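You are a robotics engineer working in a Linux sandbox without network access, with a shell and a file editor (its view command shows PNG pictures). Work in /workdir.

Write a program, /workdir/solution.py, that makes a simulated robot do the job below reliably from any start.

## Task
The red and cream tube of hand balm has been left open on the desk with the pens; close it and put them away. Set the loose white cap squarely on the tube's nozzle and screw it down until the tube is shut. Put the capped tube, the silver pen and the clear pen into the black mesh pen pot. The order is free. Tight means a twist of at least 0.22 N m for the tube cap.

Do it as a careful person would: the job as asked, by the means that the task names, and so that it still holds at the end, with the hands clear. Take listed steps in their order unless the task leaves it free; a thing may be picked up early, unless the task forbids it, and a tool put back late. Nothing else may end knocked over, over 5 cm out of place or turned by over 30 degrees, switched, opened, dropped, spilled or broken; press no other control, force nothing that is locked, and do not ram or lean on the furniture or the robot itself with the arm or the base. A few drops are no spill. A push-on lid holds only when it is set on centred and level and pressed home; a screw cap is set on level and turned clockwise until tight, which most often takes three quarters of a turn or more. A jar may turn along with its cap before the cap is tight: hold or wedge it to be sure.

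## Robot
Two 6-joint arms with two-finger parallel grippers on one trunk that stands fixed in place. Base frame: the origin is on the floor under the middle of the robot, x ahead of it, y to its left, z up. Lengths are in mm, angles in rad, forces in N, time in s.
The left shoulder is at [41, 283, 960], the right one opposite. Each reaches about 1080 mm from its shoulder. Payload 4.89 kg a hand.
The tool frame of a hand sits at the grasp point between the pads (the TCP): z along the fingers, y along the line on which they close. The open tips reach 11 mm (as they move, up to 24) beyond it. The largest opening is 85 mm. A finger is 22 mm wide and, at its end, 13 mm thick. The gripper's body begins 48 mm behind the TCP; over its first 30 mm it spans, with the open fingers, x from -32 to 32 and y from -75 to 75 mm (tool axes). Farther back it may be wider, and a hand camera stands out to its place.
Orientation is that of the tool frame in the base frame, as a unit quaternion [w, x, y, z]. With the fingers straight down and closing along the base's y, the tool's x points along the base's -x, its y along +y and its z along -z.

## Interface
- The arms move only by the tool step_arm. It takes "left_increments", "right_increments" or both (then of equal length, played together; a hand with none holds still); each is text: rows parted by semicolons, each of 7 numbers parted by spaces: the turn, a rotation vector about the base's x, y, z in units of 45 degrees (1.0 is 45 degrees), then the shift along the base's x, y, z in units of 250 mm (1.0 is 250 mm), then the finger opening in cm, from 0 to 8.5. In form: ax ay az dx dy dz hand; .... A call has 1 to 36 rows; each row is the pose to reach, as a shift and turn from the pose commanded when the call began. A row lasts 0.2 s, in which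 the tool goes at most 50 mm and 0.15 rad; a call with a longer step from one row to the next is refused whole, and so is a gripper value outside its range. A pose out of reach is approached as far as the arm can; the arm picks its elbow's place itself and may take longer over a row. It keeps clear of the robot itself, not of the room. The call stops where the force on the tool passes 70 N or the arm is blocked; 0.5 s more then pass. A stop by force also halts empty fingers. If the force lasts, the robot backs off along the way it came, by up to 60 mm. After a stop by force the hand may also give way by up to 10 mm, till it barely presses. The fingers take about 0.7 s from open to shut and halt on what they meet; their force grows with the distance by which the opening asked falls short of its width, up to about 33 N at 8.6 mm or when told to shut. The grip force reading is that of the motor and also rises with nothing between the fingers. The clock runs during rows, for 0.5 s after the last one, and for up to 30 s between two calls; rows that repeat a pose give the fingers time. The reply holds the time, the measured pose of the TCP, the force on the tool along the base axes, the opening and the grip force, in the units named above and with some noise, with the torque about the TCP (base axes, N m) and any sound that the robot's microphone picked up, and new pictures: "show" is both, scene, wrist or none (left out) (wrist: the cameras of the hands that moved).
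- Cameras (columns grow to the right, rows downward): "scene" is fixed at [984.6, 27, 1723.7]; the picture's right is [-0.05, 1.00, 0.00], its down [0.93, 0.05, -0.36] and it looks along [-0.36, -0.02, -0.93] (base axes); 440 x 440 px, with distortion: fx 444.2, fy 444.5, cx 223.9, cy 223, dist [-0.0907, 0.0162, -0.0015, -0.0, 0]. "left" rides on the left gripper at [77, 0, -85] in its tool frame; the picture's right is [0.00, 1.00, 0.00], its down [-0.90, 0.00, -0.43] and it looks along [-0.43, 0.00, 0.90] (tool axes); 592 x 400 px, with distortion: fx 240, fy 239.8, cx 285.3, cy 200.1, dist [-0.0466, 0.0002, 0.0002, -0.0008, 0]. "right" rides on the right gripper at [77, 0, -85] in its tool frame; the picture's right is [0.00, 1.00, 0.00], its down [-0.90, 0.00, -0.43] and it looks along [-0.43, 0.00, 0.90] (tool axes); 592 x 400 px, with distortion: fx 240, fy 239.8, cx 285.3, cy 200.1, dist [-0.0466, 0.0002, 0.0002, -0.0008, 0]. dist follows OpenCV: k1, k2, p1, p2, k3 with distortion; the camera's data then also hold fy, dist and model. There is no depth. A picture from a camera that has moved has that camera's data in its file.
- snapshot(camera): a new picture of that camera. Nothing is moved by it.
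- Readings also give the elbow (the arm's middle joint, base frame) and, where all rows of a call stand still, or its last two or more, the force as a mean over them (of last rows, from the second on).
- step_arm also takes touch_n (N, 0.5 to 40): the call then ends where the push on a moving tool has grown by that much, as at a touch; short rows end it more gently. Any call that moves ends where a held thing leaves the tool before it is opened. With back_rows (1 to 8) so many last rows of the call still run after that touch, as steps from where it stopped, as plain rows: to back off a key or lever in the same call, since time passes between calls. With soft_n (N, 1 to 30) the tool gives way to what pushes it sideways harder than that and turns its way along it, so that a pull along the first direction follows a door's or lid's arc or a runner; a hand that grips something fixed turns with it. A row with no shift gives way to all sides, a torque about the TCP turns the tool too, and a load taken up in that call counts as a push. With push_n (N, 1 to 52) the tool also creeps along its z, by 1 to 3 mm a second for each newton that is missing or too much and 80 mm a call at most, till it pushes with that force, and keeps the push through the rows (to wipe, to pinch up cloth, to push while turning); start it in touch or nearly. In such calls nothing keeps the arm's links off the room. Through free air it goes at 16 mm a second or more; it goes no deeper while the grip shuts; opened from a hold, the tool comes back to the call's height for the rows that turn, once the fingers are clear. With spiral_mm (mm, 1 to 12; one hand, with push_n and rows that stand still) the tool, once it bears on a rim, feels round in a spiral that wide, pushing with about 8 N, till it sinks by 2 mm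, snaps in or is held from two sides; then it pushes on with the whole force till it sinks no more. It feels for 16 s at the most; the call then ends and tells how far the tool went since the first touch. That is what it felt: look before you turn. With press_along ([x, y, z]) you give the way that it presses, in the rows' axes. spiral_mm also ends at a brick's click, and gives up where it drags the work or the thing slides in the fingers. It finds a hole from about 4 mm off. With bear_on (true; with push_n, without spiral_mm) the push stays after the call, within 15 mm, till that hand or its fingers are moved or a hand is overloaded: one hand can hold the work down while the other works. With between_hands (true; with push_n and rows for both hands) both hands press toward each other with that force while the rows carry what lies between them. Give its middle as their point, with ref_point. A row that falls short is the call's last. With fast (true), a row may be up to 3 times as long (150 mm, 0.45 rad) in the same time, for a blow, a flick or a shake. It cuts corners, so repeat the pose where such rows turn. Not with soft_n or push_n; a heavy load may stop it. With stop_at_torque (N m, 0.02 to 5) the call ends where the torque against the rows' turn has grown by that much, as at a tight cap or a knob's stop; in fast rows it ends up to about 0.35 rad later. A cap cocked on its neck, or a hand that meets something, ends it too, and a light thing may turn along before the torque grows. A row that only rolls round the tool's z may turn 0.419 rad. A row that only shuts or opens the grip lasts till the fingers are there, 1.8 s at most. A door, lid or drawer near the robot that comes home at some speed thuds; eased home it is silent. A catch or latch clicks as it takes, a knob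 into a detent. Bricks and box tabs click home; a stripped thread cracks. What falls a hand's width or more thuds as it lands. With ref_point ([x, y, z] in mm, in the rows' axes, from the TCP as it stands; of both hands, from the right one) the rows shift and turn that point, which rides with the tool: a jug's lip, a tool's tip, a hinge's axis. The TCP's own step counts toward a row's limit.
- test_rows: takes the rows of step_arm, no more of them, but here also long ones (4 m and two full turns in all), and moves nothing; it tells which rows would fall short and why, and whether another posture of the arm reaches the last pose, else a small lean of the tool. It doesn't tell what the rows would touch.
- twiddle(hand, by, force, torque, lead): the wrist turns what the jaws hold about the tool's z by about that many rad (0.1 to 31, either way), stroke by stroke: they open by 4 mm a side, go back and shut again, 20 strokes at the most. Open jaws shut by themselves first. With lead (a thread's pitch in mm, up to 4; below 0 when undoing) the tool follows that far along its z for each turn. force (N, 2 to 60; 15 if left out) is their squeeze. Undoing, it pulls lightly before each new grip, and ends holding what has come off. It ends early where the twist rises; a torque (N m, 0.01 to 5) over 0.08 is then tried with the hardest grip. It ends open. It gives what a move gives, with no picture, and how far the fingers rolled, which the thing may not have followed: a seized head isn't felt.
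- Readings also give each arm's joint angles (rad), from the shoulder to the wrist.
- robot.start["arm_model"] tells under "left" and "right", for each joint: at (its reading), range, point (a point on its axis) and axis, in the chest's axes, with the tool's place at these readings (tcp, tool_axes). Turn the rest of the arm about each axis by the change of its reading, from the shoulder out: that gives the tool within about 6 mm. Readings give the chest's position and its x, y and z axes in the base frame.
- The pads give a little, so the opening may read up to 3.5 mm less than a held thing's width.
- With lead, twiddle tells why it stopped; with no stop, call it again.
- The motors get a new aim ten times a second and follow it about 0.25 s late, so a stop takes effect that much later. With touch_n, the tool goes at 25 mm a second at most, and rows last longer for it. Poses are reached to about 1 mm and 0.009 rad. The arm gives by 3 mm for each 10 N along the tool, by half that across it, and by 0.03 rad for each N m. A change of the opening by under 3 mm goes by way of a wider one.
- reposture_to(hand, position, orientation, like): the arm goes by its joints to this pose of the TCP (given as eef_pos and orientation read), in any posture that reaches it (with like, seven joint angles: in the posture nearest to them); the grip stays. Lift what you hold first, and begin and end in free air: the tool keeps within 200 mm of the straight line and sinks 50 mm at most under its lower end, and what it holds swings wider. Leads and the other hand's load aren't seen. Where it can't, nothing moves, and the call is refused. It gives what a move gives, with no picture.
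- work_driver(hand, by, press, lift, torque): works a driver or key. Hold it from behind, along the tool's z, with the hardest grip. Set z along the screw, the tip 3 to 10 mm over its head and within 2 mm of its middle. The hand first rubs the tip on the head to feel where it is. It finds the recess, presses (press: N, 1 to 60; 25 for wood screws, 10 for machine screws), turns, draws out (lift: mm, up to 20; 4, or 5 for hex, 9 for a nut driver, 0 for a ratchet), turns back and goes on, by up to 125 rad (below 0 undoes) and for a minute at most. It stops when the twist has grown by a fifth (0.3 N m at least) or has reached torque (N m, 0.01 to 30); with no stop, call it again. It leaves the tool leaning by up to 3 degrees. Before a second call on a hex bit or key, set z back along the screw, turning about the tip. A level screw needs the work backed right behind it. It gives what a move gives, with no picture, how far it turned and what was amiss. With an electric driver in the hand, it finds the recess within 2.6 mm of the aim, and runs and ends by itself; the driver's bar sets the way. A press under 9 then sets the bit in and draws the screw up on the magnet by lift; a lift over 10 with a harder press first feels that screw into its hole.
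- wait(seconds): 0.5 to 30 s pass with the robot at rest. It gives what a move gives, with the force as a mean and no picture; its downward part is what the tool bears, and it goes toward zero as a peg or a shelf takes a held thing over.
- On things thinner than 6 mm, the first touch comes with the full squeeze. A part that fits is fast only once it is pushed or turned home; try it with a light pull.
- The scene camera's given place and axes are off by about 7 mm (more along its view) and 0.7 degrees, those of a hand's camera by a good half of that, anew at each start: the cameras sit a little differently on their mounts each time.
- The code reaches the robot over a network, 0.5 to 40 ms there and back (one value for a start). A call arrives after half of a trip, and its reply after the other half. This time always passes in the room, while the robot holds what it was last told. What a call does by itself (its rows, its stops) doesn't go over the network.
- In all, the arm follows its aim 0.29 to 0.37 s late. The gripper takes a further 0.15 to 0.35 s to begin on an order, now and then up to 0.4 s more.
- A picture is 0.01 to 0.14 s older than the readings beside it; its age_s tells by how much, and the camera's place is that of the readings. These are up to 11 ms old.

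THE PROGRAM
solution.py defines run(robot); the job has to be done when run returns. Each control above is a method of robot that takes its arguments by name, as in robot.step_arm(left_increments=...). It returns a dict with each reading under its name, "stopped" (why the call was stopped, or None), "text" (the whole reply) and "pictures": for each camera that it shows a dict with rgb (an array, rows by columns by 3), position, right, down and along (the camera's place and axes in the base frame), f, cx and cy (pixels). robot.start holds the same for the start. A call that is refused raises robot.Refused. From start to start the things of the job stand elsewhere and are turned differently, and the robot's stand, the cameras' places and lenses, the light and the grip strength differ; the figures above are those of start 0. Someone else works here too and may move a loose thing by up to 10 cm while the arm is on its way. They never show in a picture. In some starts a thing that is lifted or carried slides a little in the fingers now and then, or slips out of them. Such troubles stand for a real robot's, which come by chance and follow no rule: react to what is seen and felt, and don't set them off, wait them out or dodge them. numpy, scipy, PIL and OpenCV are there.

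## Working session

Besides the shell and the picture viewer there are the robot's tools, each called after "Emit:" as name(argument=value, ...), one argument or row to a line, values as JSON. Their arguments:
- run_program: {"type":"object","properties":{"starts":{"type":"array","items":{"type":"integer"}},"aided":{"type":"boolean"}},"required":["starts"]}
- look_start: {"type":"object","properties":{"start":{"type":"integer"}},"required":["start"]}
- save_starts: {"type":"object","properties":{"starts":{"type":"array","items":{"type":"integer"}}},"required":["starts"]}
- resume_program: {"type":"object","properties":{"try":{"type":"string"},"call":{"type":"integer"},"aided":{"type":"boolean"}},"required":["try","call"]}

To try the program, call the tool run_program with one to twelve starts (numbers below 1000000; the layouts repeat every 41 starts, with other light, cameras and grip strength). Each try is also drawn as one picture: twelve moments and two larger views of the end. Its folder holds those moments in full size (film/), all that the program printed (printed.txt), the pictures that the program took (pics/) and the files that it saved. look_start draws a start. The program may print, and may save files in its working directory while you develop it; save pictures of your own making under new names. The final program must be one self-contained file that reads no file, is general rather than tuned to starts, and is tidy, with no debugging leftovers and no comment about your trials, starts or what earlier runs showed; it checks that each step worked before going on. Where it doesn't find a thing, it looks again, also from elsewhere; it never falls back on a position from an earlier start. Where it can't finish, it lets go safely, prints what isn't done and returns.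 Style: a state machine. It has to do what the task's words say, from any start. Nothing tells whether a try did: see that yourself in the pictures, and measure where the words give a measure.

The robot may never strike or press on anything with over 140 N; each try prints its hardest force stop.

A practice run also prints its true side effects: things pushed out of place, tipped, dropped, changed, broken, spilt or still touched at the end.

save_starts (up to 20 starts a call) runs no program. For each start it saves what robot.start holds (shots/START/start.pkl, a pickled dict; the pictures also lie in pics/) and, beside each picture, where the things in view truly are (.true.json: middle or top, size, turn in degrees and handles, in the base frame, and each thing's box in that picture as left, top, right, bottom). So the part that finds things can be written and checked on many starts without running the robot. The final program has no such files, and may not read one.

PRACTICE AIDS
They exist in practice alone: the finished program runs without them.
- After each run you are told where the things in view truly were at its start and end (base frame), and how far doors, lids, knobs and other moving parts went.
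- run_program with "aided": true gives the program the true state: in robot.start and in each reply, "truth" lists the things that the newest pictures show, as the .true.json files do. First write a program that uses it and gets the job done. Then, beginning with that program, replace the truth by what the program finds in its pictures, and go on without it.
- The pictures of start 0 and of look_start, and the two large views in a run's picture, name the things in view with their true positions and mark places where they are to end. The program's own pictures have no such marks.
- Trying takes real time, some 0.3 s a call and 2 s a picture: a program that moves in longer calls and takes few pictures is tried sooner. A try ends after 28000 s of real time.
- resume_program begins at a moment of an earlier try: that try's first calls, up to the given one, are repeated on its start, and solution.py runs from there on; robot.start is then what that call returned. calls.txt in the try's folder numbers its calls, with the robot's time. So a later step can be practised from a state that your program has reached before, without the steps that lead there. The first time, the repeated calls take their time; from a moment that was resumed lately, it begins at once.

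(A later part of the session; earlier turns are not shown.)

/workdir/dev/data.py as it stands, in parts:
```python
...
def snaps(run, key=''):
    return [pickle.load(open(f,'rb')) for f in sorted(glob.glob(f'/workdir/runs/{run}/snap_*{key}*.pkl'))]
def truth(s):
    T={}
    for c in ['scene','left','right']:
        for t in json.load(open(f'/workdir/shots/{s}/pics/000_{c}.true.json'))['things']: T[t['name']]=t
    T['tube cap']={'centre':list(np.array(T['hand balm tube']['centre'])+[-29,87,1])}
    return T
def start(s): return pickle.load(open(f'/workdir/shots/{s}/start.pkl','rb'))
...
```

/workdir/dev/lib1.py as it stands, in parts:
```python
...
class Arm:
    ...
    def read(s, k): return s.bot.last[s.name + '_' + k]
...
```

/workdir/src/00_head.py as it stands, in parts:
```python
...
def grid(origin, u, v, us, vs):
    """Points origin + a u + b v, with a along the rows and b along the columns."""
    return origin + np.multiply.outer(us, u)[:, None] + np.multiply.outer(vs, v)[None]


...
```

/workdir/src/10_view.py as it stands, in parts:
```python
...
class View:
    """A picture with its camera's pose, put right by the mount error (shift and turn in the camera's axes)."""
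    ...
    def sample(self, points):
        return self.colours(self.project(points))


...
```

View /workdir/pics/a.png

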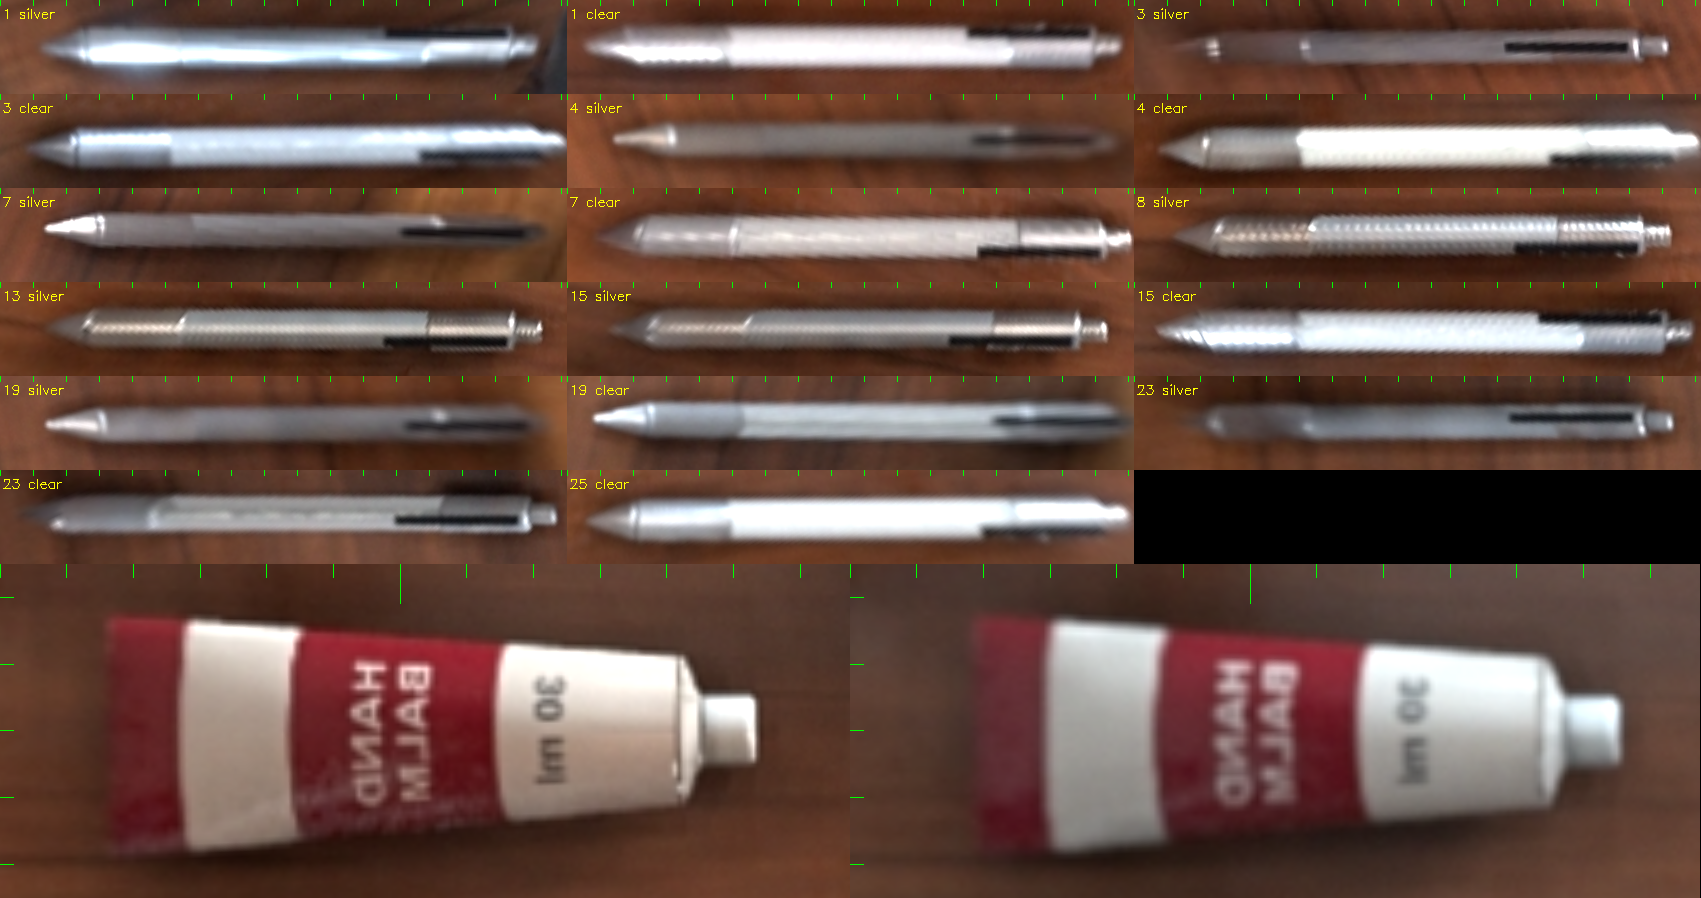

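```bash
cd /workdir && ls && ls dev src runs | head -100 && cat src/00_head.py src/10_view.py
```

```text
dev
pics
runs
shots
solution.py
src
start0
summ.py
dev:
base.py
cal.pkl
cam.py
data.py
e1.py
e2.py
e3.py
e4.py
e5.py
e6.py
e7.py
e8.py
lib1.py
mont.py
t1.py
t2.py
t3.py
t4.py
t5.py
t6.py
t7.py

runs:
003_start0
004_start0
005_start0
006_start0
007_start0
008_start0
009_start0
010_start0
011_start0
012_start1
012_start13
012_start15
012_start19
012_start23
012_start25
012_start3
012_start4
012_start7
012_start8

src:
00_head.py
10_view.py
"""Cap the hand balm tube, then put it and both pens into the mesh pen pot.

The scene camera finds the things; the hand cameras, calibrated on the desk's grain, measure them from close by.
Every move is checked against a model of the arms and of the room before it is played. A state machine picks the
next step from what is seen, so a thing that was moved or has slipped is simply found and taken again.
Lengths are in mm and angles in degrees; joint angles and rotation vectors are in rad.
"""
import itertools
from dataclasses import dataclass, field, replace

import cv2
import numpy as np
from scipy import ndimage
from scipy.optimize import least_squares
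from scipy.spatial.transform import Rotation

X, Y, Z = np.eye(3)
DOWN = np.diag([-1.0, 1.0, -1.0])           # fingers straight down, hand camera on the robot's side

# The things of the job.
CAP_RADIUS, CAP_HEIGHT = 12.0, 15.0
POT_RADIUS, POT_HEIGHT, POT_FLOOR = 40.0, 98.0, 3.0
PEN_RADIUS, PEN_LENGTH = 4.5, 142.0
TUBE_SLOPE = 7.7                            # a lying tube rests on its seam and its shoulder
TUBE_TAIL, TUBE_SHOULDER = -42.5, 42.5      # along the tube's axis, from the middle of its body
TUBE_BANDS = (-31.5, -15.0, 15.0)           # red to cream, cream to red, red to cream
NOZZLE_FOOT, NOZZLE_TOP, NOZZLE_RADIUS = 46.0, 55.0, 5.0
CAP_SET_ON, CAP_SHUT = 49.6, 46.2           # the cap's rim when it rests on the thread, and when it is shut
TIGHT = 0.22                                # N m


class Setback(Exception):
    """A step did not go as planned; the state machine recovers and looks again."""


# ---------------------------------------------------------------------------------------------------- geometry

def unit(v):
    return np.asarray(v, float) / np.linalg.norm(v, axis=-1, keepdims=True)


def turn(axis, degrees):
    return Rotation.from_rotvec(unit(axis) * np.radians(degrees)).as_matrix()


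def rotvec(R):
    return Rotation.from_matrix(R).as_rotvec()


def frame(z, x):
    """The axes, as columns, with this z and an x as near as possible to the given one."""
    z = unit(z)
    x = unit(x - z * (x @ z))
    return np.column_stack([x, np.cross(z, x), z])


def heading(degrees):
    return np.array([np.cos(np.radians(degrees)), np.sin(np.radians(degrees)), 0.0])


def bearing(v):
    return np.degrees(np.arctan2(v[1], v[0]))


def angle_between(a, b):
    return np.degrees(np.arccos(np.clip(unit(a) @ unit(b), -1, 1)))


def flat_distance(a, b):
    return np.linalg.norm((np.asarray(a) - b)[..., :2], axis=-1)


def segment_distance(points, a, b):
    t = np.clip((points - a) @ (b - a) / max((b - a) @ (b - a), 1e-9), 0, 1)
    return np.linalg.norm(points - a - t[..., None] * (b - a), axis=-1)


def grid(origin, u, v, us, vs):
    """Points origin + a u + b v, with a along the rows and b along the columns."""
    return origin + np.multiply.outer(us, u)[:, None] + np.multiply.outer(vs, v)[None]


def circle(centre, axes, radius, count):
    a = np.linspace(0, 2 * np.pi, count, endpoint=False)
    return centre + radius * (np.outer(np.cos(a), axes[:, 0]) + np.outer(np.sin(a), axes[:, 1]))


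@dataclass
class Pose:
    p: np.ndarray
    R: np.ndarray

    def __matmul__(self, other):
        return Pose(self.p + self.R @ other.p, self.R @ other.R)

    def inverse(self):
        return Pose(-self.R.T @ self.p, self.R.T)

    def apply(self, points):
        return self.p + np.asarray(points, float) @ self.R.T

    def shifted(self, by):
        return Pose(self.p + by, self.R)

    def nudged(self, x):
        """Shifted by x[:3] along its own axes and turned by x[3:] (degrees) about them."""
        return self @ Pose(np.array(x[:3], float), Rotation.from_rotvec(np.radians(x[3:])).as_matrix())

    @property
    def z(self):
        return self.R[:, 2]


# ---------------------------------------------------------------------------------------------------- pictures

class View:
    """A picture with its camera's pose, put right by the mount error (shift and turn in the camera's axes)."""

    def __init__(self, picture, mount=np.zeros(6), free=None):
        axes = frame(np.array(picture["along"], float), np.array(picture["right"], float))
        self.given = Pose(np.array(picture["position"], float), axes)
        self.pose = self.given.nudged(mount)
        self.K = np.array([[picture["f"], 0, picture["cx"]], [0, picture.get("fy", picture["f"]), picture["cy"]],
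                           [0, 0, 1]], float)
        self.dist = np.array(picture.get("dist", np.zeros(5)), float)
        rgb = np.asarray(picture["rgb"], np.float32)
        self.rgb = rgb * (45.0 / np.median(rgb[..., 1])) ** 0.5
        self.free = np.ones(rgb.shape[:2], np.float32) if free is None else free

    def project(self, points):
        q = (np.asarray(points, float) - self.pose.p) @ self.pose.R
        depth = np.maximum(q[..., 2], 1e-3)
        x, y = np.clip(q[..., 0] / depth, -1.9, 1.9), np.clip(q[..., 1] / depth, -1.9, 1.9)
        k1, k2, p1, p2, k3 = self.dist
        r = np.minimum(x * x + y * y, 3.6)
        gain = 1 + r * (k1 + r * (k2 + r * k3))
        u = x * gain + 2 * p1 * x * y + p2 * (r + 2 * x * x)
        v = y * gain + p1 * (r + 2 * y * y) + 2 * p2 * x * y
        return np.stack([self.K[0, 0] * u + self.K[0, 2], self.K[1, 1] * v + self.K[1, 2]], -1)

    def rays(self, pixels):
        """Directions in the camera's own axes."""
        flat = cv2.undistortPoints(np.asarray(pixels, float).reshape(-1, 1, 2), self.K, self.dist).reshape(-1, 2)
        return np.column_stack([flat, np.ones(len(flat))])

    def colours(self, pixels):
        """The colours at a 2-D array of pixels, and where the picture shows the room there."""
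        u, v = pixels[..., 0].astype(np.float32), pixels[..., 1].astype(np.float32)
        seen = cv2.remap(self.free, u, v, cv2.INTER_LINEAR, borderValue=0) > 0.99
        return cv2.remap(self.rgb, u, v, cv2.INTER_LINEAR, borderMode=cv2.BORDER_REPLICATE), seen

    def sample(self, points):
        return self.colours(self.project(points))


def log_colours(rgb):
    return np.moveaxis(np.log(rgb + 8.0), -1, 0)


def lightness(rgb):
    """High on white and cream, low on wood, red and black."""
    _, g, b = log_colours(rgb)
    return (g + b) / 2


def greyness(rgb):
    """Near 0 on white, grey and black, well under 0 on wood."""
    r, _, b = log_colours(rgb)
    return b - r


def crimson(rgb):
    """High on the tube's red, near 0 on wood and on grey."""
    r, g, b = log_colours(rgb)
    return r + b - 2 * g


def meet_plane(pose, rays, height):
    d = rays @ pose.R.T
    return pose.p + d * ((height - pose.p[2]) / d[:, 2])[:, None]


def grain(view, points, scale):
    """The desk's fine texture at these points as an 8-bit picture, and where it is well inside the view."""
    rgb, seen = view.sample(points)
    level = cv2.GaussianBlur(np.log(rgb.sum(-1) + 20), (0, 0), scale)
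    detail = level - cv2.GaussianBlur(level, (0, 0), 7)
    detail /= np.sqrt(cv2.GaussianBlur(detail ** 2, (0, 0), 10)) + 0.02
    return np.clip(128 + 60 * detail, 0, 255).astype(np.uint8), ndimage.binary_erosion(seen, iterations=12)


def match_grain(a, b, points, scale=1.2):
    """Rays of views a and b that meet at the same spots of the desk; points is a grid on its surface."""
    (first, inside_a), (second, inside_b) = grain(a, points, scale), grain(b, points, scale)
    inside = (inside_a & inside_b).astype(np.uint8)
    corners = cv2.goodFeaturesToTrack(first, 250, 0.02, 9, mask=inside, blockSize=9)
    if corners is None:
        return np.zeros((0, 3)), np.zeros((0, 3))
    there, found, _ = cv2.calcOpticalFlowPyrLK(first, second, corners, None, winSize=(25, 25), maxLevel=2)
    back, _, _ = cv2.calcOpticalFlowPyrLK(second, first, there, None, winSize=(25, 25), maxLevel=2)
    good = (found.ravel() == 1) & (np.linalg.norm(back - corners, axis=-1).ravel() < 0.4)
    if not good.any():
        return np.zeros((0, 3)), np.zeros((0, 3))
    du, dv = points[0, 1] - points[0, 0], points[1, 0] - points[0, 0]
    spots = [points[0, 0] + np.outer(c[good, 0, 0], du) + np.outer(c[good, 0, 1], dv) for c in (corners, there)]
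    return a.rays(a.project(spots[0])), b.rays(b.project(spots[1]))


def calibrate(views, hands, centre, height):
    """The mount errors of the hand cameras and the desk's height that make all views agree on the desk's grain.

    hands[i] is 0 or 1 and tells which camera took views[i]. Returns the two mounts, the height and the misfit.
    """
    x = np.r_[np.zeros(12), height]
    spread = np.r_[np.tile([4, 4, 4, 0.4, 0.4, 0.4], 2), 30]
    for softness in (1.5, 0.5, 0.35):
        points = grid(np.r_[centre[:2], x[12]], X, Y, np.arange(-170, 190.0), np.arange(-260, 260.0))
        pairs = [(i, j, *match_grain(views[i], views[j], points))
                 for i, j in itertools.combinations(range(len(views)), 2)
                 if hands[i] == hands[j] or j - i == hands.count(0)]

        def misfit(x):
            poses = [v.given.nudged(x[6 * h:6 * h + 6]) for v, h in zip(views, hands)]
            gaps = [(meet_plane(poses[i], a, x[12]) - meet_plane(poses[j], b, x[12]))[:, :2].ravel()
                    for i, j, a, b in pairs]
            return np.concatenate(gaps + [0.5 * (x - np.r_[np.zeros(12), height]) / spread])

        fit = least_squares(misfit, x, loss="cauchy", f_scale=softness, x_scale=spread, max_nfev=25)
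        x = fit.x
        for view, hand in zip(views, hands):
            view.pose = view.given.nudged(x[6 * hand:6 * hand + 6])
    return x[:6], x[6:12], x[12], np.median(np.abs(fit.fun))
```

```bash
cd /workdir && cat dev/lib1.py dev/data.py dev/mont.py dev/e8.py
```

```text
import numpy as np, cv2, pickle
from scipy.spatial.transform import Rotation

X, Y, Z = np.eye(3)
DOWN = np.diag([-1., 1., -1.])
def unit(v):
    v = np.asarray(v, float); return v / np.linalg.norm(v)
def turn(axis, deg):
    return Rotation.from_rotvec(unit(axis) * np.radians(deg)).as_matrix()
def rotvec(R): return Rotation.from_matrix(R).as_rotvec()
def frame(z, x):
    z = unit(z); x = unit(x - z * (x @ z)); return np.column_stack([x, np.cross(z, x), z])
def heading(deg): return np.array([np.cos(np.radians(deg)), np.sin(np.radians(deg)), 0.])

class Arm:
    A, B, D4, D5, D6 = 425., 392., 134., 100., 242.1
    def __init__(s, bot, name):
        s.bot, s.name = bot, name
        s.M = np.diag([1., 1. if name == 'left' else -1., 1.])
        s.base = np.array([60., 420., 960.])
        s.lo, s.hi = np.array([[-2.967, 2.967], [-1.658, 1.954], [.035, 2.862], [-1.15, 4.76], [-2.967, 2.967], [-3.054, 3.054]]).T
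        s.sync()
        s.grip = 0. if s.read('grasp_force') > 8 else min(85., s.read('gripper_width'))
    def read(s, k): return s.bot.last[s.name + '_' + k]
    def pose(s):
        w, x, y, z = s.read('orientation')
        return np.array(s.read('eef_pos'), float), Rotation.from_quat([x, y, z, w]).as_matrix()
    def sync(s): s.p, s.R = s.pose()
    def ik(s, p, R, flip=None):
        flip = s.read('joint angles')[5] < 0 if flip is None else flip
        R = s.M @ R @ s.M; z = R[:, 2]
        W = s.M @ p - s.D6 * z - s.base
        q1 = -np.arctan2(W[1], W[0]) - np.arcsin(s.D4 / np.hypot(W[0], W[1]))
        u, n = np.array([np.cos(q1), -np.sin(q1), 0]), np.array([np.sin(q1), np.cos(q1), 0])
        q5 = np.arccos(np.clip(-z @ n, -1, 1)); phi = np.arctan2(-z @ u, -z[2])
        if flip: q5, phi = -q5, np.arctan2(z @ u, z[2])
        e = u * np.cos(phi) - Z * np.sin(phi)
        w = W - s.D5 * e
        c = ((w @ u) ** 2 + w[2] ** 2 - s.A ** 2 - s.B ** 2) / (2 * s.A * s.B)
        if abs(c) > 1: return None
        q3 = np.arccos(c)
        q2 = np.arctan2(w @ u, w[2]) - np.arctan2(s.B * np.sin(q3), s.A + s.B * np.cos(q3))
        q6 = np.arctan2(R[:, 0] @ np.cross(z, e), -R[:, 0] @ e)
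        return np.array([q1, q2, q3, q2 + q3 - phi, q5, q6])
    def fk(s, q):
        u, n = np.array([np.cos(q[0]), -np.sin(q[0]), 0]), np.array([np.sin(q[0]), np.cos(q[0]), 0])
        phi = q[1] + q[2] - q[3]
        e = u * np.cos(phi) - Z * np.sin(phi)
        z = np.sin(q[4]) * (-u * np.sin(phi) - Z * np.cos(phi)) - np.cos(q[4]) * n
        x = -np.cos(q[5]) * e + np.sin(q[5]) * np.cross(z, e)
        p = s.base + s.A * (u * np.sin(q[1]) + Z * np.cos(q[1])) + s.B * (u * np.sin(q[1] + q[2]) + Z * np.cos(q[1] + q[2])) - s.D4 * n + s.D5 * e + s.D6 * z
        return s.M @ p, s.M @ np.column_stack([x, np.cross(z, x), z]) @ s.M
    def path(s, p, R, step=45., spin=.13):
        q0, q1 = s.ik(s.p, s.R), s.ik(p, R)
        if q1 is None: raise RuntimeError('out of reach')
        n = 1
        while True:
            out = [(s.p + (p - s.p) * t, s.fk(q0 + (q1 - q0) * t)[1]) for t in np.arange(n + 1) / n]
            need = max(max(np.linalg.norm(b[0] - a[0]) / step, np.linalg.norm(rotvec(b[1] @ a[1].T)) / spin) for a, b in zip(out, out[1:]))
            if need <= 1: return out[1:]
            n = max(n + 1, int(np.ceil(n * need)))
    def play(s, poses, **kw):
        for i in range(0, len(poses), 22):
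            part = poses[i:i + 22]
            txt = '; '.join(' '.join('%.5f' % v for v in (*(rotvec(R @ s.R.T) / (np.pi / 4)), *((p - s.p) / 250), s.grip / 10)) for p, R in part)
            r = s.bot.call('step_arm', **{s.name + '_increments': txt}, **kw)
            if r['stopped']:
                s.sync(); return r['stopped']
            s.p, s.R = part[-1]
            if 'push_n' in kw: s.sync()
    def move(s, p=None, R=None, grip=None, rest=2, step=45., **kw):
        p = s.p if p is None else np.array(p, float); R = s.R if R is None else R
        if grip is not None: s.grip = grip
        st = s.play(s.path(p, R, step) + [(p, R)] * rest, **kw)
        s.show(p, R); return st
    def repost(s, p, R, flip):
        q = s.ik(p, R, flip); x, y, z, w = Rotation.from_matrix(R).as_quat()
        s.bot.call('reposture_to', hand=s.name, position=list(map(float, p)), orientation=[w, x, y, z], like=[*q[:2], 0., *q[2:]])
        s.p, s.R = np.array(p, float), R; s.show(); print(q, s.read('joint angles')); s.bot.extra()
    def show(s, p=None, R=None):
        p1, R1 = s.pose(); p = s.p if p is None else p; R = s.R if R is None else R
        print(s.bot.n, s.name, np.round(p1, 1), 'err', np.round(p1 - p, 1), np.round(rotvec(R1 @ R.T), 3), 'F', s.read('wrist_force'), s.read('ft_torque'), 'w', s.read('gripper_width'), s.read('grasp_force'), 'stop', s.bot.last['stopped'])
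    def fingers(s, w): return s.move(grip=w, rest=3)

class Bot:
    def __init__(s, robot):
        s.r = robot; s.last = dict(robot.start); s.n = 0; s.k = 0
        s.left, s.right = Arm(s, 'left'), Arm(s, 'right')
    def call(s, name, **kw):
        r = getattr(s.r, name)(**kw); s.last.update(r); s.n += 1; s.reply = r; return r
    def snap(s, cam, name=None):
        r = s.r.snapshot(camera=cam); s.n += 1
        pic = r['pictures'][cam]; s.k += 1
        pickle.dump({'pic': pic, 'read': {k: v for k, v in s.last.items() if k not in ('pictures',)}, 'truth': r.get('truth')}, open(f'snap_{s.k:02d}_{name or cam}.pkl', 'wb'))
        s.truth = {t['name']: t for t in r.get('truth', [])}
        for k in ('hand balm tube', 'tube cap'):
            if k in s.truth: print('   truth', cam, {a: b for a, b in s.truth[k].items() if a not in ('box', 'size')})
        return pic
    def extra(s):
        print('   >>', [l for l in s.reply['text'].split('\n') if not l.startswith(('left_', 'right_', 'chest', 't:'))])
def settle(A, p, R=None, tol=.4):
    p = np.array(p, float)
    for i in range(3):
        e = p - A.pose()[0]
        if np.linalg.norm(e) < tol: break
        A.play([(A.p + e, A.R)] * 2); A.show(p)
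    A.p = A.pose()[0]
import pickle, glob, json, numpy as np
def snaps(run, key=''):
    return [pickle.load(open(f,'rb')) for f in sorted(glob.glob(f'/workdir/runs/{run}/snap_*{key}*.pkl'))]
def truth(s):
    T={}
    for c in ['scene','left','right']:
        for t in json.load(open(f'/workdir/shots/{s}/pics/000_{c}.true.json'))['things']: T[t['name']]=t
    T['tube cap']={'centre':list(np.array(T['hand balm tube']['centre'])+[-29,87,1])}
    return T
def start(s): return pickle.load(open(f'/workdir/shots/{s}/start.pkl','rb'))
S=[1,3,4,7,8,13,15,19,23,25]
import sys
from PIL import Image, ImageDraw
out=sys.argv[1]; cols=int(sys.argv[2]); sc=float(sys.argv[3]); fs=sys.argv[4:]
ims=[Image.open(f).convert('RGB') for f in fs]
ims=[im.resize((int(im.width*sc),int(im.height*sc)),Image.LANCZOS) for im in ims]
w=max(i.width for i in ims); h=max(i.height for i in ims)
W=Image.new('RGB',(w*cols,h*((len(ims)+cols-1)//cols)))
for i,im in enumerate(ims):
    ImageDraw.Draw(im).text((3,3),fs[i].split('/')[-1],fill=(255,255,0))
    W.paste(im,((i%cols)*w,(i//cols)*h))
W.save(out)
import io, contextlib
def run(robot):
  with contextlib.redirect_stdout(io.StringIO()):
    b = Bot(robot); L, Rr = b.left, b.right
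    T = {t['name']: t for t in robot.start['truth']}
    tube = np.array(T['hand balm tube']['centre']); cap = tube + [-29, 87, 1]; edge = tube[0] - 149
    def aim(A, target, R, dist):
        ray = R @ unit([-.16, 0, 1]); return np.array(target) - ray * dist - R @ [77, 0, -85]
    park = {'left': [480, 330, 1080], 'right': [480, -330, 1080]}
    for A in (L, Rr): A.move(park[A.name], DOWN)
    for A, sg in ((L, 1), (Rr, -1)):
        for tilt, side, roll in [(15, 0, 0), (25, 0, 70), (25, 0, -70), (35, 20, 0), (5, -10, 20)]:
            R = turn(X, -side * sg) @ turn(Y, -tilt) @ DOWN @ turn(Z, roll * sg)
            A.move(aim(A, [edge + (150 if tilt > 10 else 40), 60 * sg, 753], R, 320), R, rest=3); b.snap(A.name, A.name + '_survey')
        if A is L:
            L.move([cap[0], cap[1], 900], DOWN, grip=45); L.move([cap[0], cap[1], 820], DOWN, rest=3); b.snap('left', 'cap')
            a = np.array([-0.017, -np.cos(np.radians(8)), np.sin(np.radians(8))])
            Rg = frame(-np.cross(a, np.cross(Z, a)), a) @ turn(Y, 8)
            L.move(tube - Rg[:, 2] * 120, Rg); L.move(tube - Rg[:, 2] * 65, Rg, rest=3); b.snap('left', 'tube'); L.move(L.p + 100 * Z)
        else:
            c = np.array(T['pen pot']['centre']); R = turn(Y, -20) @ DOWN
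            A.move([c[0] - 30, c[1], 1000], R); A.move([c[0] - 30, c[1], 940], R, rest=3); b.snap('right', 'pot')
        for n in ('silver pen', 'clear pen'):
            c = np.array(T[n]['centre'])
            if (c[1] > -20) != (A is L): continue
            R = turn(Z, -20 * sg) @ turn(Y, -25) @ DOWN
            p = aim(A, c, R, 230)
            if A.ik(p, R) is None: continue
            A.move(p + 40 * Z - 30 * X, R); A.move(p, R, rest=3); b.snap(A.name, n.split()[0]); A.move(p + 40 * Z - 30 * X, R)
        A.move(park[A.name], DOWN, grip=85)
    b.snap('scene')
```

```bash
cd /workdir && ls runs/012_start1 runs/012_start1/pics runs/009_start0 && cat shots/0/pics/000_scene.true.json | head -c 3000; cat dev/t5.py dev/t6.py dev/t7.py
```

```text
runs/009_start0:
calls.txt
film
film.png
pics
printed.txt
snap_01_right.pkl
snap_02_right.pkl
snap_03_left.pkl
snap_04_right.pkl
snap_05_right.pkl
snap_06_left.pkl
snap_07_right.pkl
snap_08_left.pkl
snap_09_right.pkl
snap_10_left.pkl
solution.py

runs/012_start1:
calls.txt
film
film.png
pics
printed.txt
snap_01_left_survey.pkl
snap_02_left_survey.pkl
snap_03_left_survey.pkl
snap_04_left_survey.pkl
snap_05_left_survey.pkl
snap_06_cap.pkl
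snap_07_tube.pkl
snap_08_clear.pkl
snap_09_right_survey.pkl
snap_10_right_survey.pkl
snap_11_right_survey.pkl
snap_12_right_survey.pkl
snap_13_right_survey.pkl
snap_14_pot.pkl
snap_15_silver.pkl
snap_16_scene.pkl
solution.py

runs/012_start1/pics:
000_left.json
000_left.png
000_right.json
000_right.png
000_scene.json
000_scene.png
005_left.json
005_left.png
007_left.json
007_left.png
010_left.json
010_left.png
012_left.json
012_left.png
015_left.json
015_left.png
018_left.json
018_left.png
022_left.json
022_left.png
027_left.json
027_left.png
032_right.json
032_right.png
035_right.json
035_right.png
038_right.json
038_right.png
040_right.json
040_right.png
043_right.json
043_right.png
046_right.json
046_right.png
050_right.json
050_right.png
054_scene.json
054_scene.png
{"time_s": 0.0, "things": [{"name": "hand balm tube", "centre": [799.0, 143.0, 759.0], "size": [36.0, 23.0, 85.0], "yaw": -1.0, "tilt": 82, "foot_top_z": [742.0, 777.0], "box": [259, 304, 303, 322]}, {"name": "pen pot", "centre": [724.0, -132.0, 802.0], "size": [80.0, 80.0, 98.0], "yaw": 34.0, "tilt": 0, "foot_top_z": [753.0, 851.0], "box": [134, 239, 180, 290]}, {"name": "silver pen", "centre": [827.0, 35.0, 758.0], "size": [136.0, 11.0, 9.0], "yaw": -35.0, "tilt": 0, "foot_top_z": [753.0, 762.0], "box": [212, 296, 254, 349]}, {"name": "clear pen", "centre": [932.0, 59.0, 758.0], "size": [148.0, 11.0, 9.0], "yaw": 109.0, "tilt": 0, "foot_top_z": [753.0, 762.0], "box": [206, 361, 277, 384]}]}import glob,time
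for f in sorted(glob.glob('/workdir/src/[01]*.py')): exec(open(f).read())
from data import *
np.set_printoptions(suppress=True,precision=2,linewidth=150)
free=np.ones((400,592),np.float32); free[232:]=0
out={}
for s in S:
    T=truth(s); e=T['hand balm tube']['centre'][0]-149
    for idx in ([0,1,2,3,4],[0,1,2,3]):
        vs=[View(snaps(f'012_start{s}',h+'_survey')[i]['pic'],free=free) for h in ('left','right') for i in idx]
        t=time.time(); a,b,h,m=calibrate(vs,[0]*len(idx)+[1]*len(idx),np.array([e+170,0]),748.)
        print(s,a,b,round(h,2),round(m,2),round(time.time()-t,1))
        if len(idx)==5: out[s]=dict(left=a,right=b,h=h)
pickle.dump(out,open('cal.pkl','wb'))
import glob,time
for f in sorted(glob.glob('/workdir/src/[01]*.py')): exec(open(f).read())
from data import *
from PIL import Image
cal=pickle.load(open('cal.pkl','rb'))
def tool(d,h):
    w,x,y,z=d['read'][h+'_orientation']; return Pose(np.array(d['read'][h+'_eef_pos']),Rotation.from_quat([x,y,z,w]).as_matrix())
rows=[]
for s in S:
    row=[]
    for h,k in (('left','cap'),('right','pot')):
        d=snaps(f'012_start{s}',k)[0]; v=View(d['pic'],cal[s][h]); w=d['read'][h+'_gripper_width']
        for sg in (-1,1):
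            G=tool(d,h).apply(grid(np.array([11,sg*w/2,0.]),Z,Y,np.arange(30,-20,-.4),np.arange(-16,16,.2)))
            im=np.clip(v.sample(G)[0]*2,0,255).astype(np.uint8); im[:,80]=(0,255,0); im[[25,75],:]=(0,255,0)
            row.append(im)
    rows.append(np.hstack(row))
Image.fromarray(np.hstack([np.vstack(rows[:5]),np.vstack(rows[5:])])).save('../pics/a.png')
import glob,time
for f in sorted(glob.glob('/workdir/src/[01]*.py')): exec(open(f).read())
from data import *
from PIL import Image
cal=pickle.load(open('cal.pkl','rb'))
ims=[]
for s in S:
    T=truth(s)
    for n in ('silver','clear'):
        sn=snaps(f'012_start{s}',n)
        if not sn: continue
        d=sn[0]; t=T[n+' pen']; h='left' if t['centre'][1]>-20 else 'right'
        v=View(d['pic'],cal[s][h]); a=heading(t['yaw'])
        G=grid(np.r_[t['centre'][:2],757.2],np.cross(Z,a),a,np.arange(-14,14,.3),np.arange(-85,85,.3))
        im=np.clip(v.sample(G)[0]*1.6,0,255).astype(np.uint8); im[:6,::33]=(0,255,0); cv2.putText(im,f'{s} {n}',(2,18),0,.45,(255,255,0)); ims.append(im)
while len(ims)%3: ims.append(ims[0]*0)
A=np.vstack([np.hstack(ims[i:i+3]) for i in range(0,len(ims),3)])
row=[]
for s in (8,19):
    T=truth(s); d=snaps(f'012_start{s}','tube')[0]; v=View(d['pic'],cal[s]['left'])
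    a=unit([-0.017,-np.cos(np.radians(7.7)),np.sin(np.radians(7.7))])
    G=grid(np.array(T['hand balm tube']['centre']),unit(np.cross(Z,a)),a,np.arange(-25,25,.15),np.arange(-60,67.5,.15))
    im=np.clip(v.sample(G)[0]*1.4,0,255).astype(np.uint8)
    for k in range(-60,70,10): im[:14 if k else 40,min(849,int((k+60)/.15))]=(0,255,0)
    for k in range(-20,25,10): im[int((k+25)/.15),:14]=(0,255,0)
    row.append(im)
B=np.hstack(row); W=np.zeros((A.shape[0]+B.shape[0],max(A.shape[1],B.shape[1]),3),np.uint8); W[:A.shape[0],:A.shape[1]]=A; W[A.shape[0]:,:B.shape[1]]=B
Image.fromarray(W).save('../pics/a.png')
```

View /workdir/start0/pics/000_scene.png

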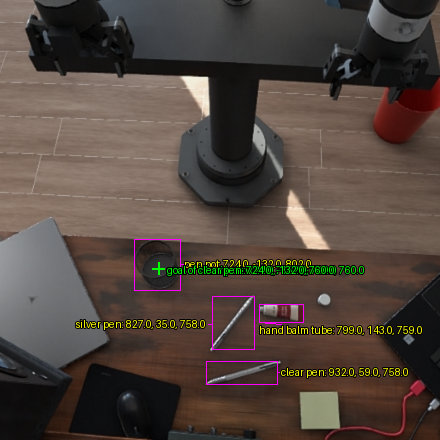

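```bash
cd /workdir/dev && cat > t8.py <<'EOF'
import glob,time
for f in sorted(glob.glob('/workdir/src/[01]*.py')): exec(open(f).read())
from data import *
from PIL import Image
ims=[]
for s in range(0,30):
    T=truth(s); st=start(s); v=View(st['pictures']['scene']); e=T['hand balm tube']['centre'][0]-149
    G=grid(np.array([0,0,755.]),X,Y,np.arange(600,1130,2.),np.arange(-350,350,2.))
    im=np.clip(v.sample(G)[0]*1.7,0,255).astype(np.uint8); cv2.putText(im,f'{s}',(2,18),0,.6,(255,255,0)); ims.append(im)
Image.fromarray(np.vstack([np.hstack(ims[i:i+5]) for i in range(0,30,5)])).save('../pics/a.png')
EOF
python3 t8.py
```

```text
(no output)
```

View /workdir/pics/a.png

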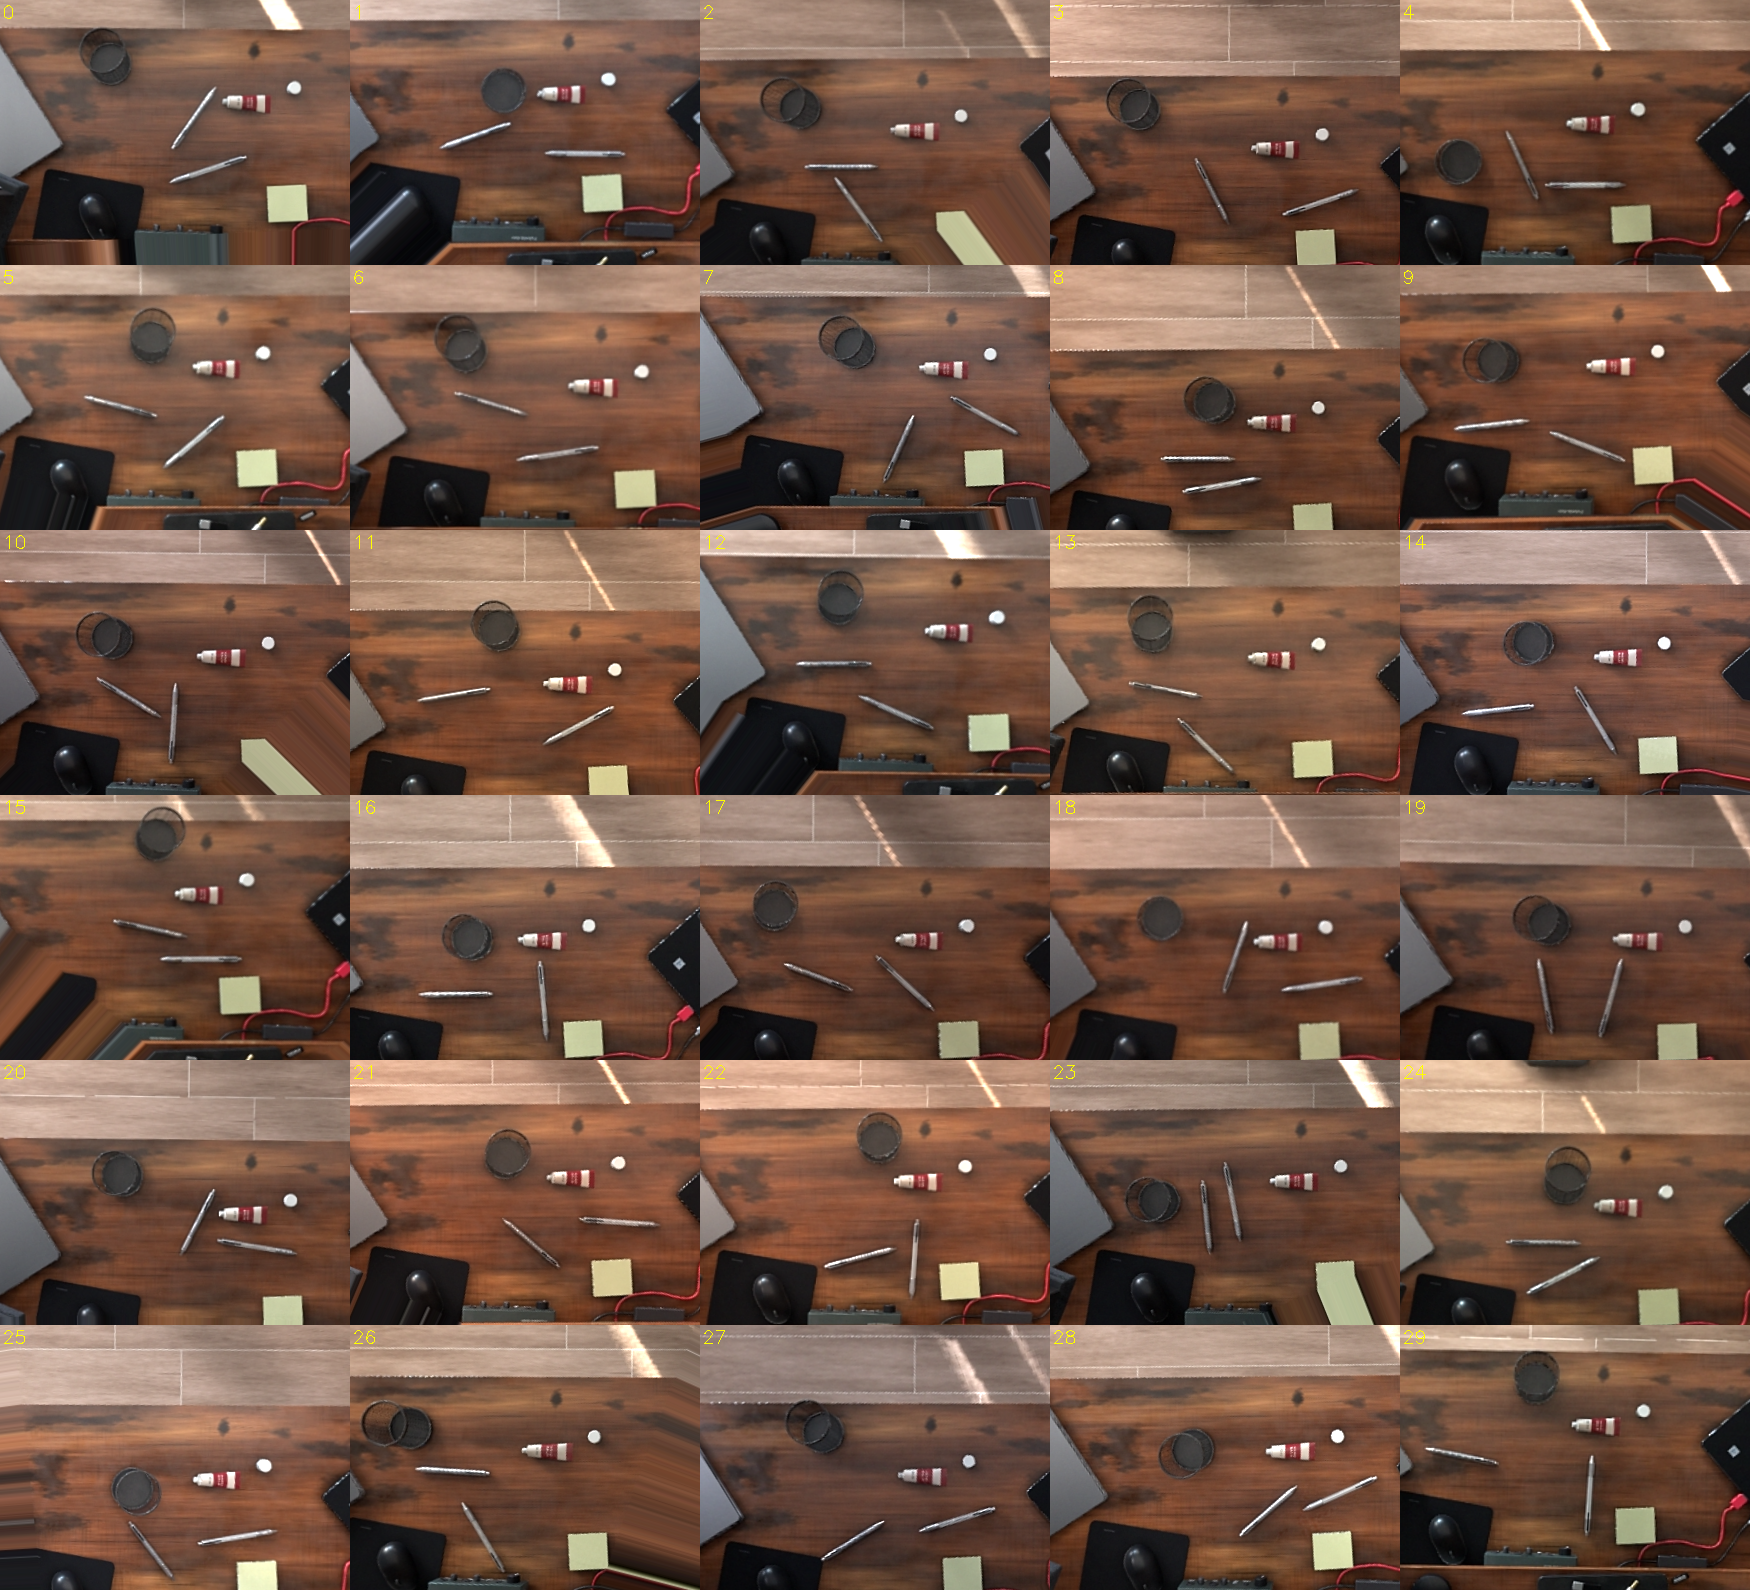

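```bash
cd /workdir/dev && cat > t9.py <<'EOF'
from data import *
from PIL import Image
ims=[snaps('012_start8',k)[0]['pic']['rgb'] for k in ('cap','tube','pot')]+[snaps('012_start8','left_survey')[0]['pic']['rgb']]
S9=snaps('009_start0')
ims+=[S9[i]['pic']['rgb'] for i in (1,2,4,6,7)]
ims=[np.clip(np.array(i)*1.3,0,255).astype(np.uint8) for i in ims]
Image.fromarray(np.vstack([np.hstack(ims[i:i+3]) for i in range(0,9,3)])).save('../pics/a.png')
EOF
python3 t9.py
```

```text
(no output)
```

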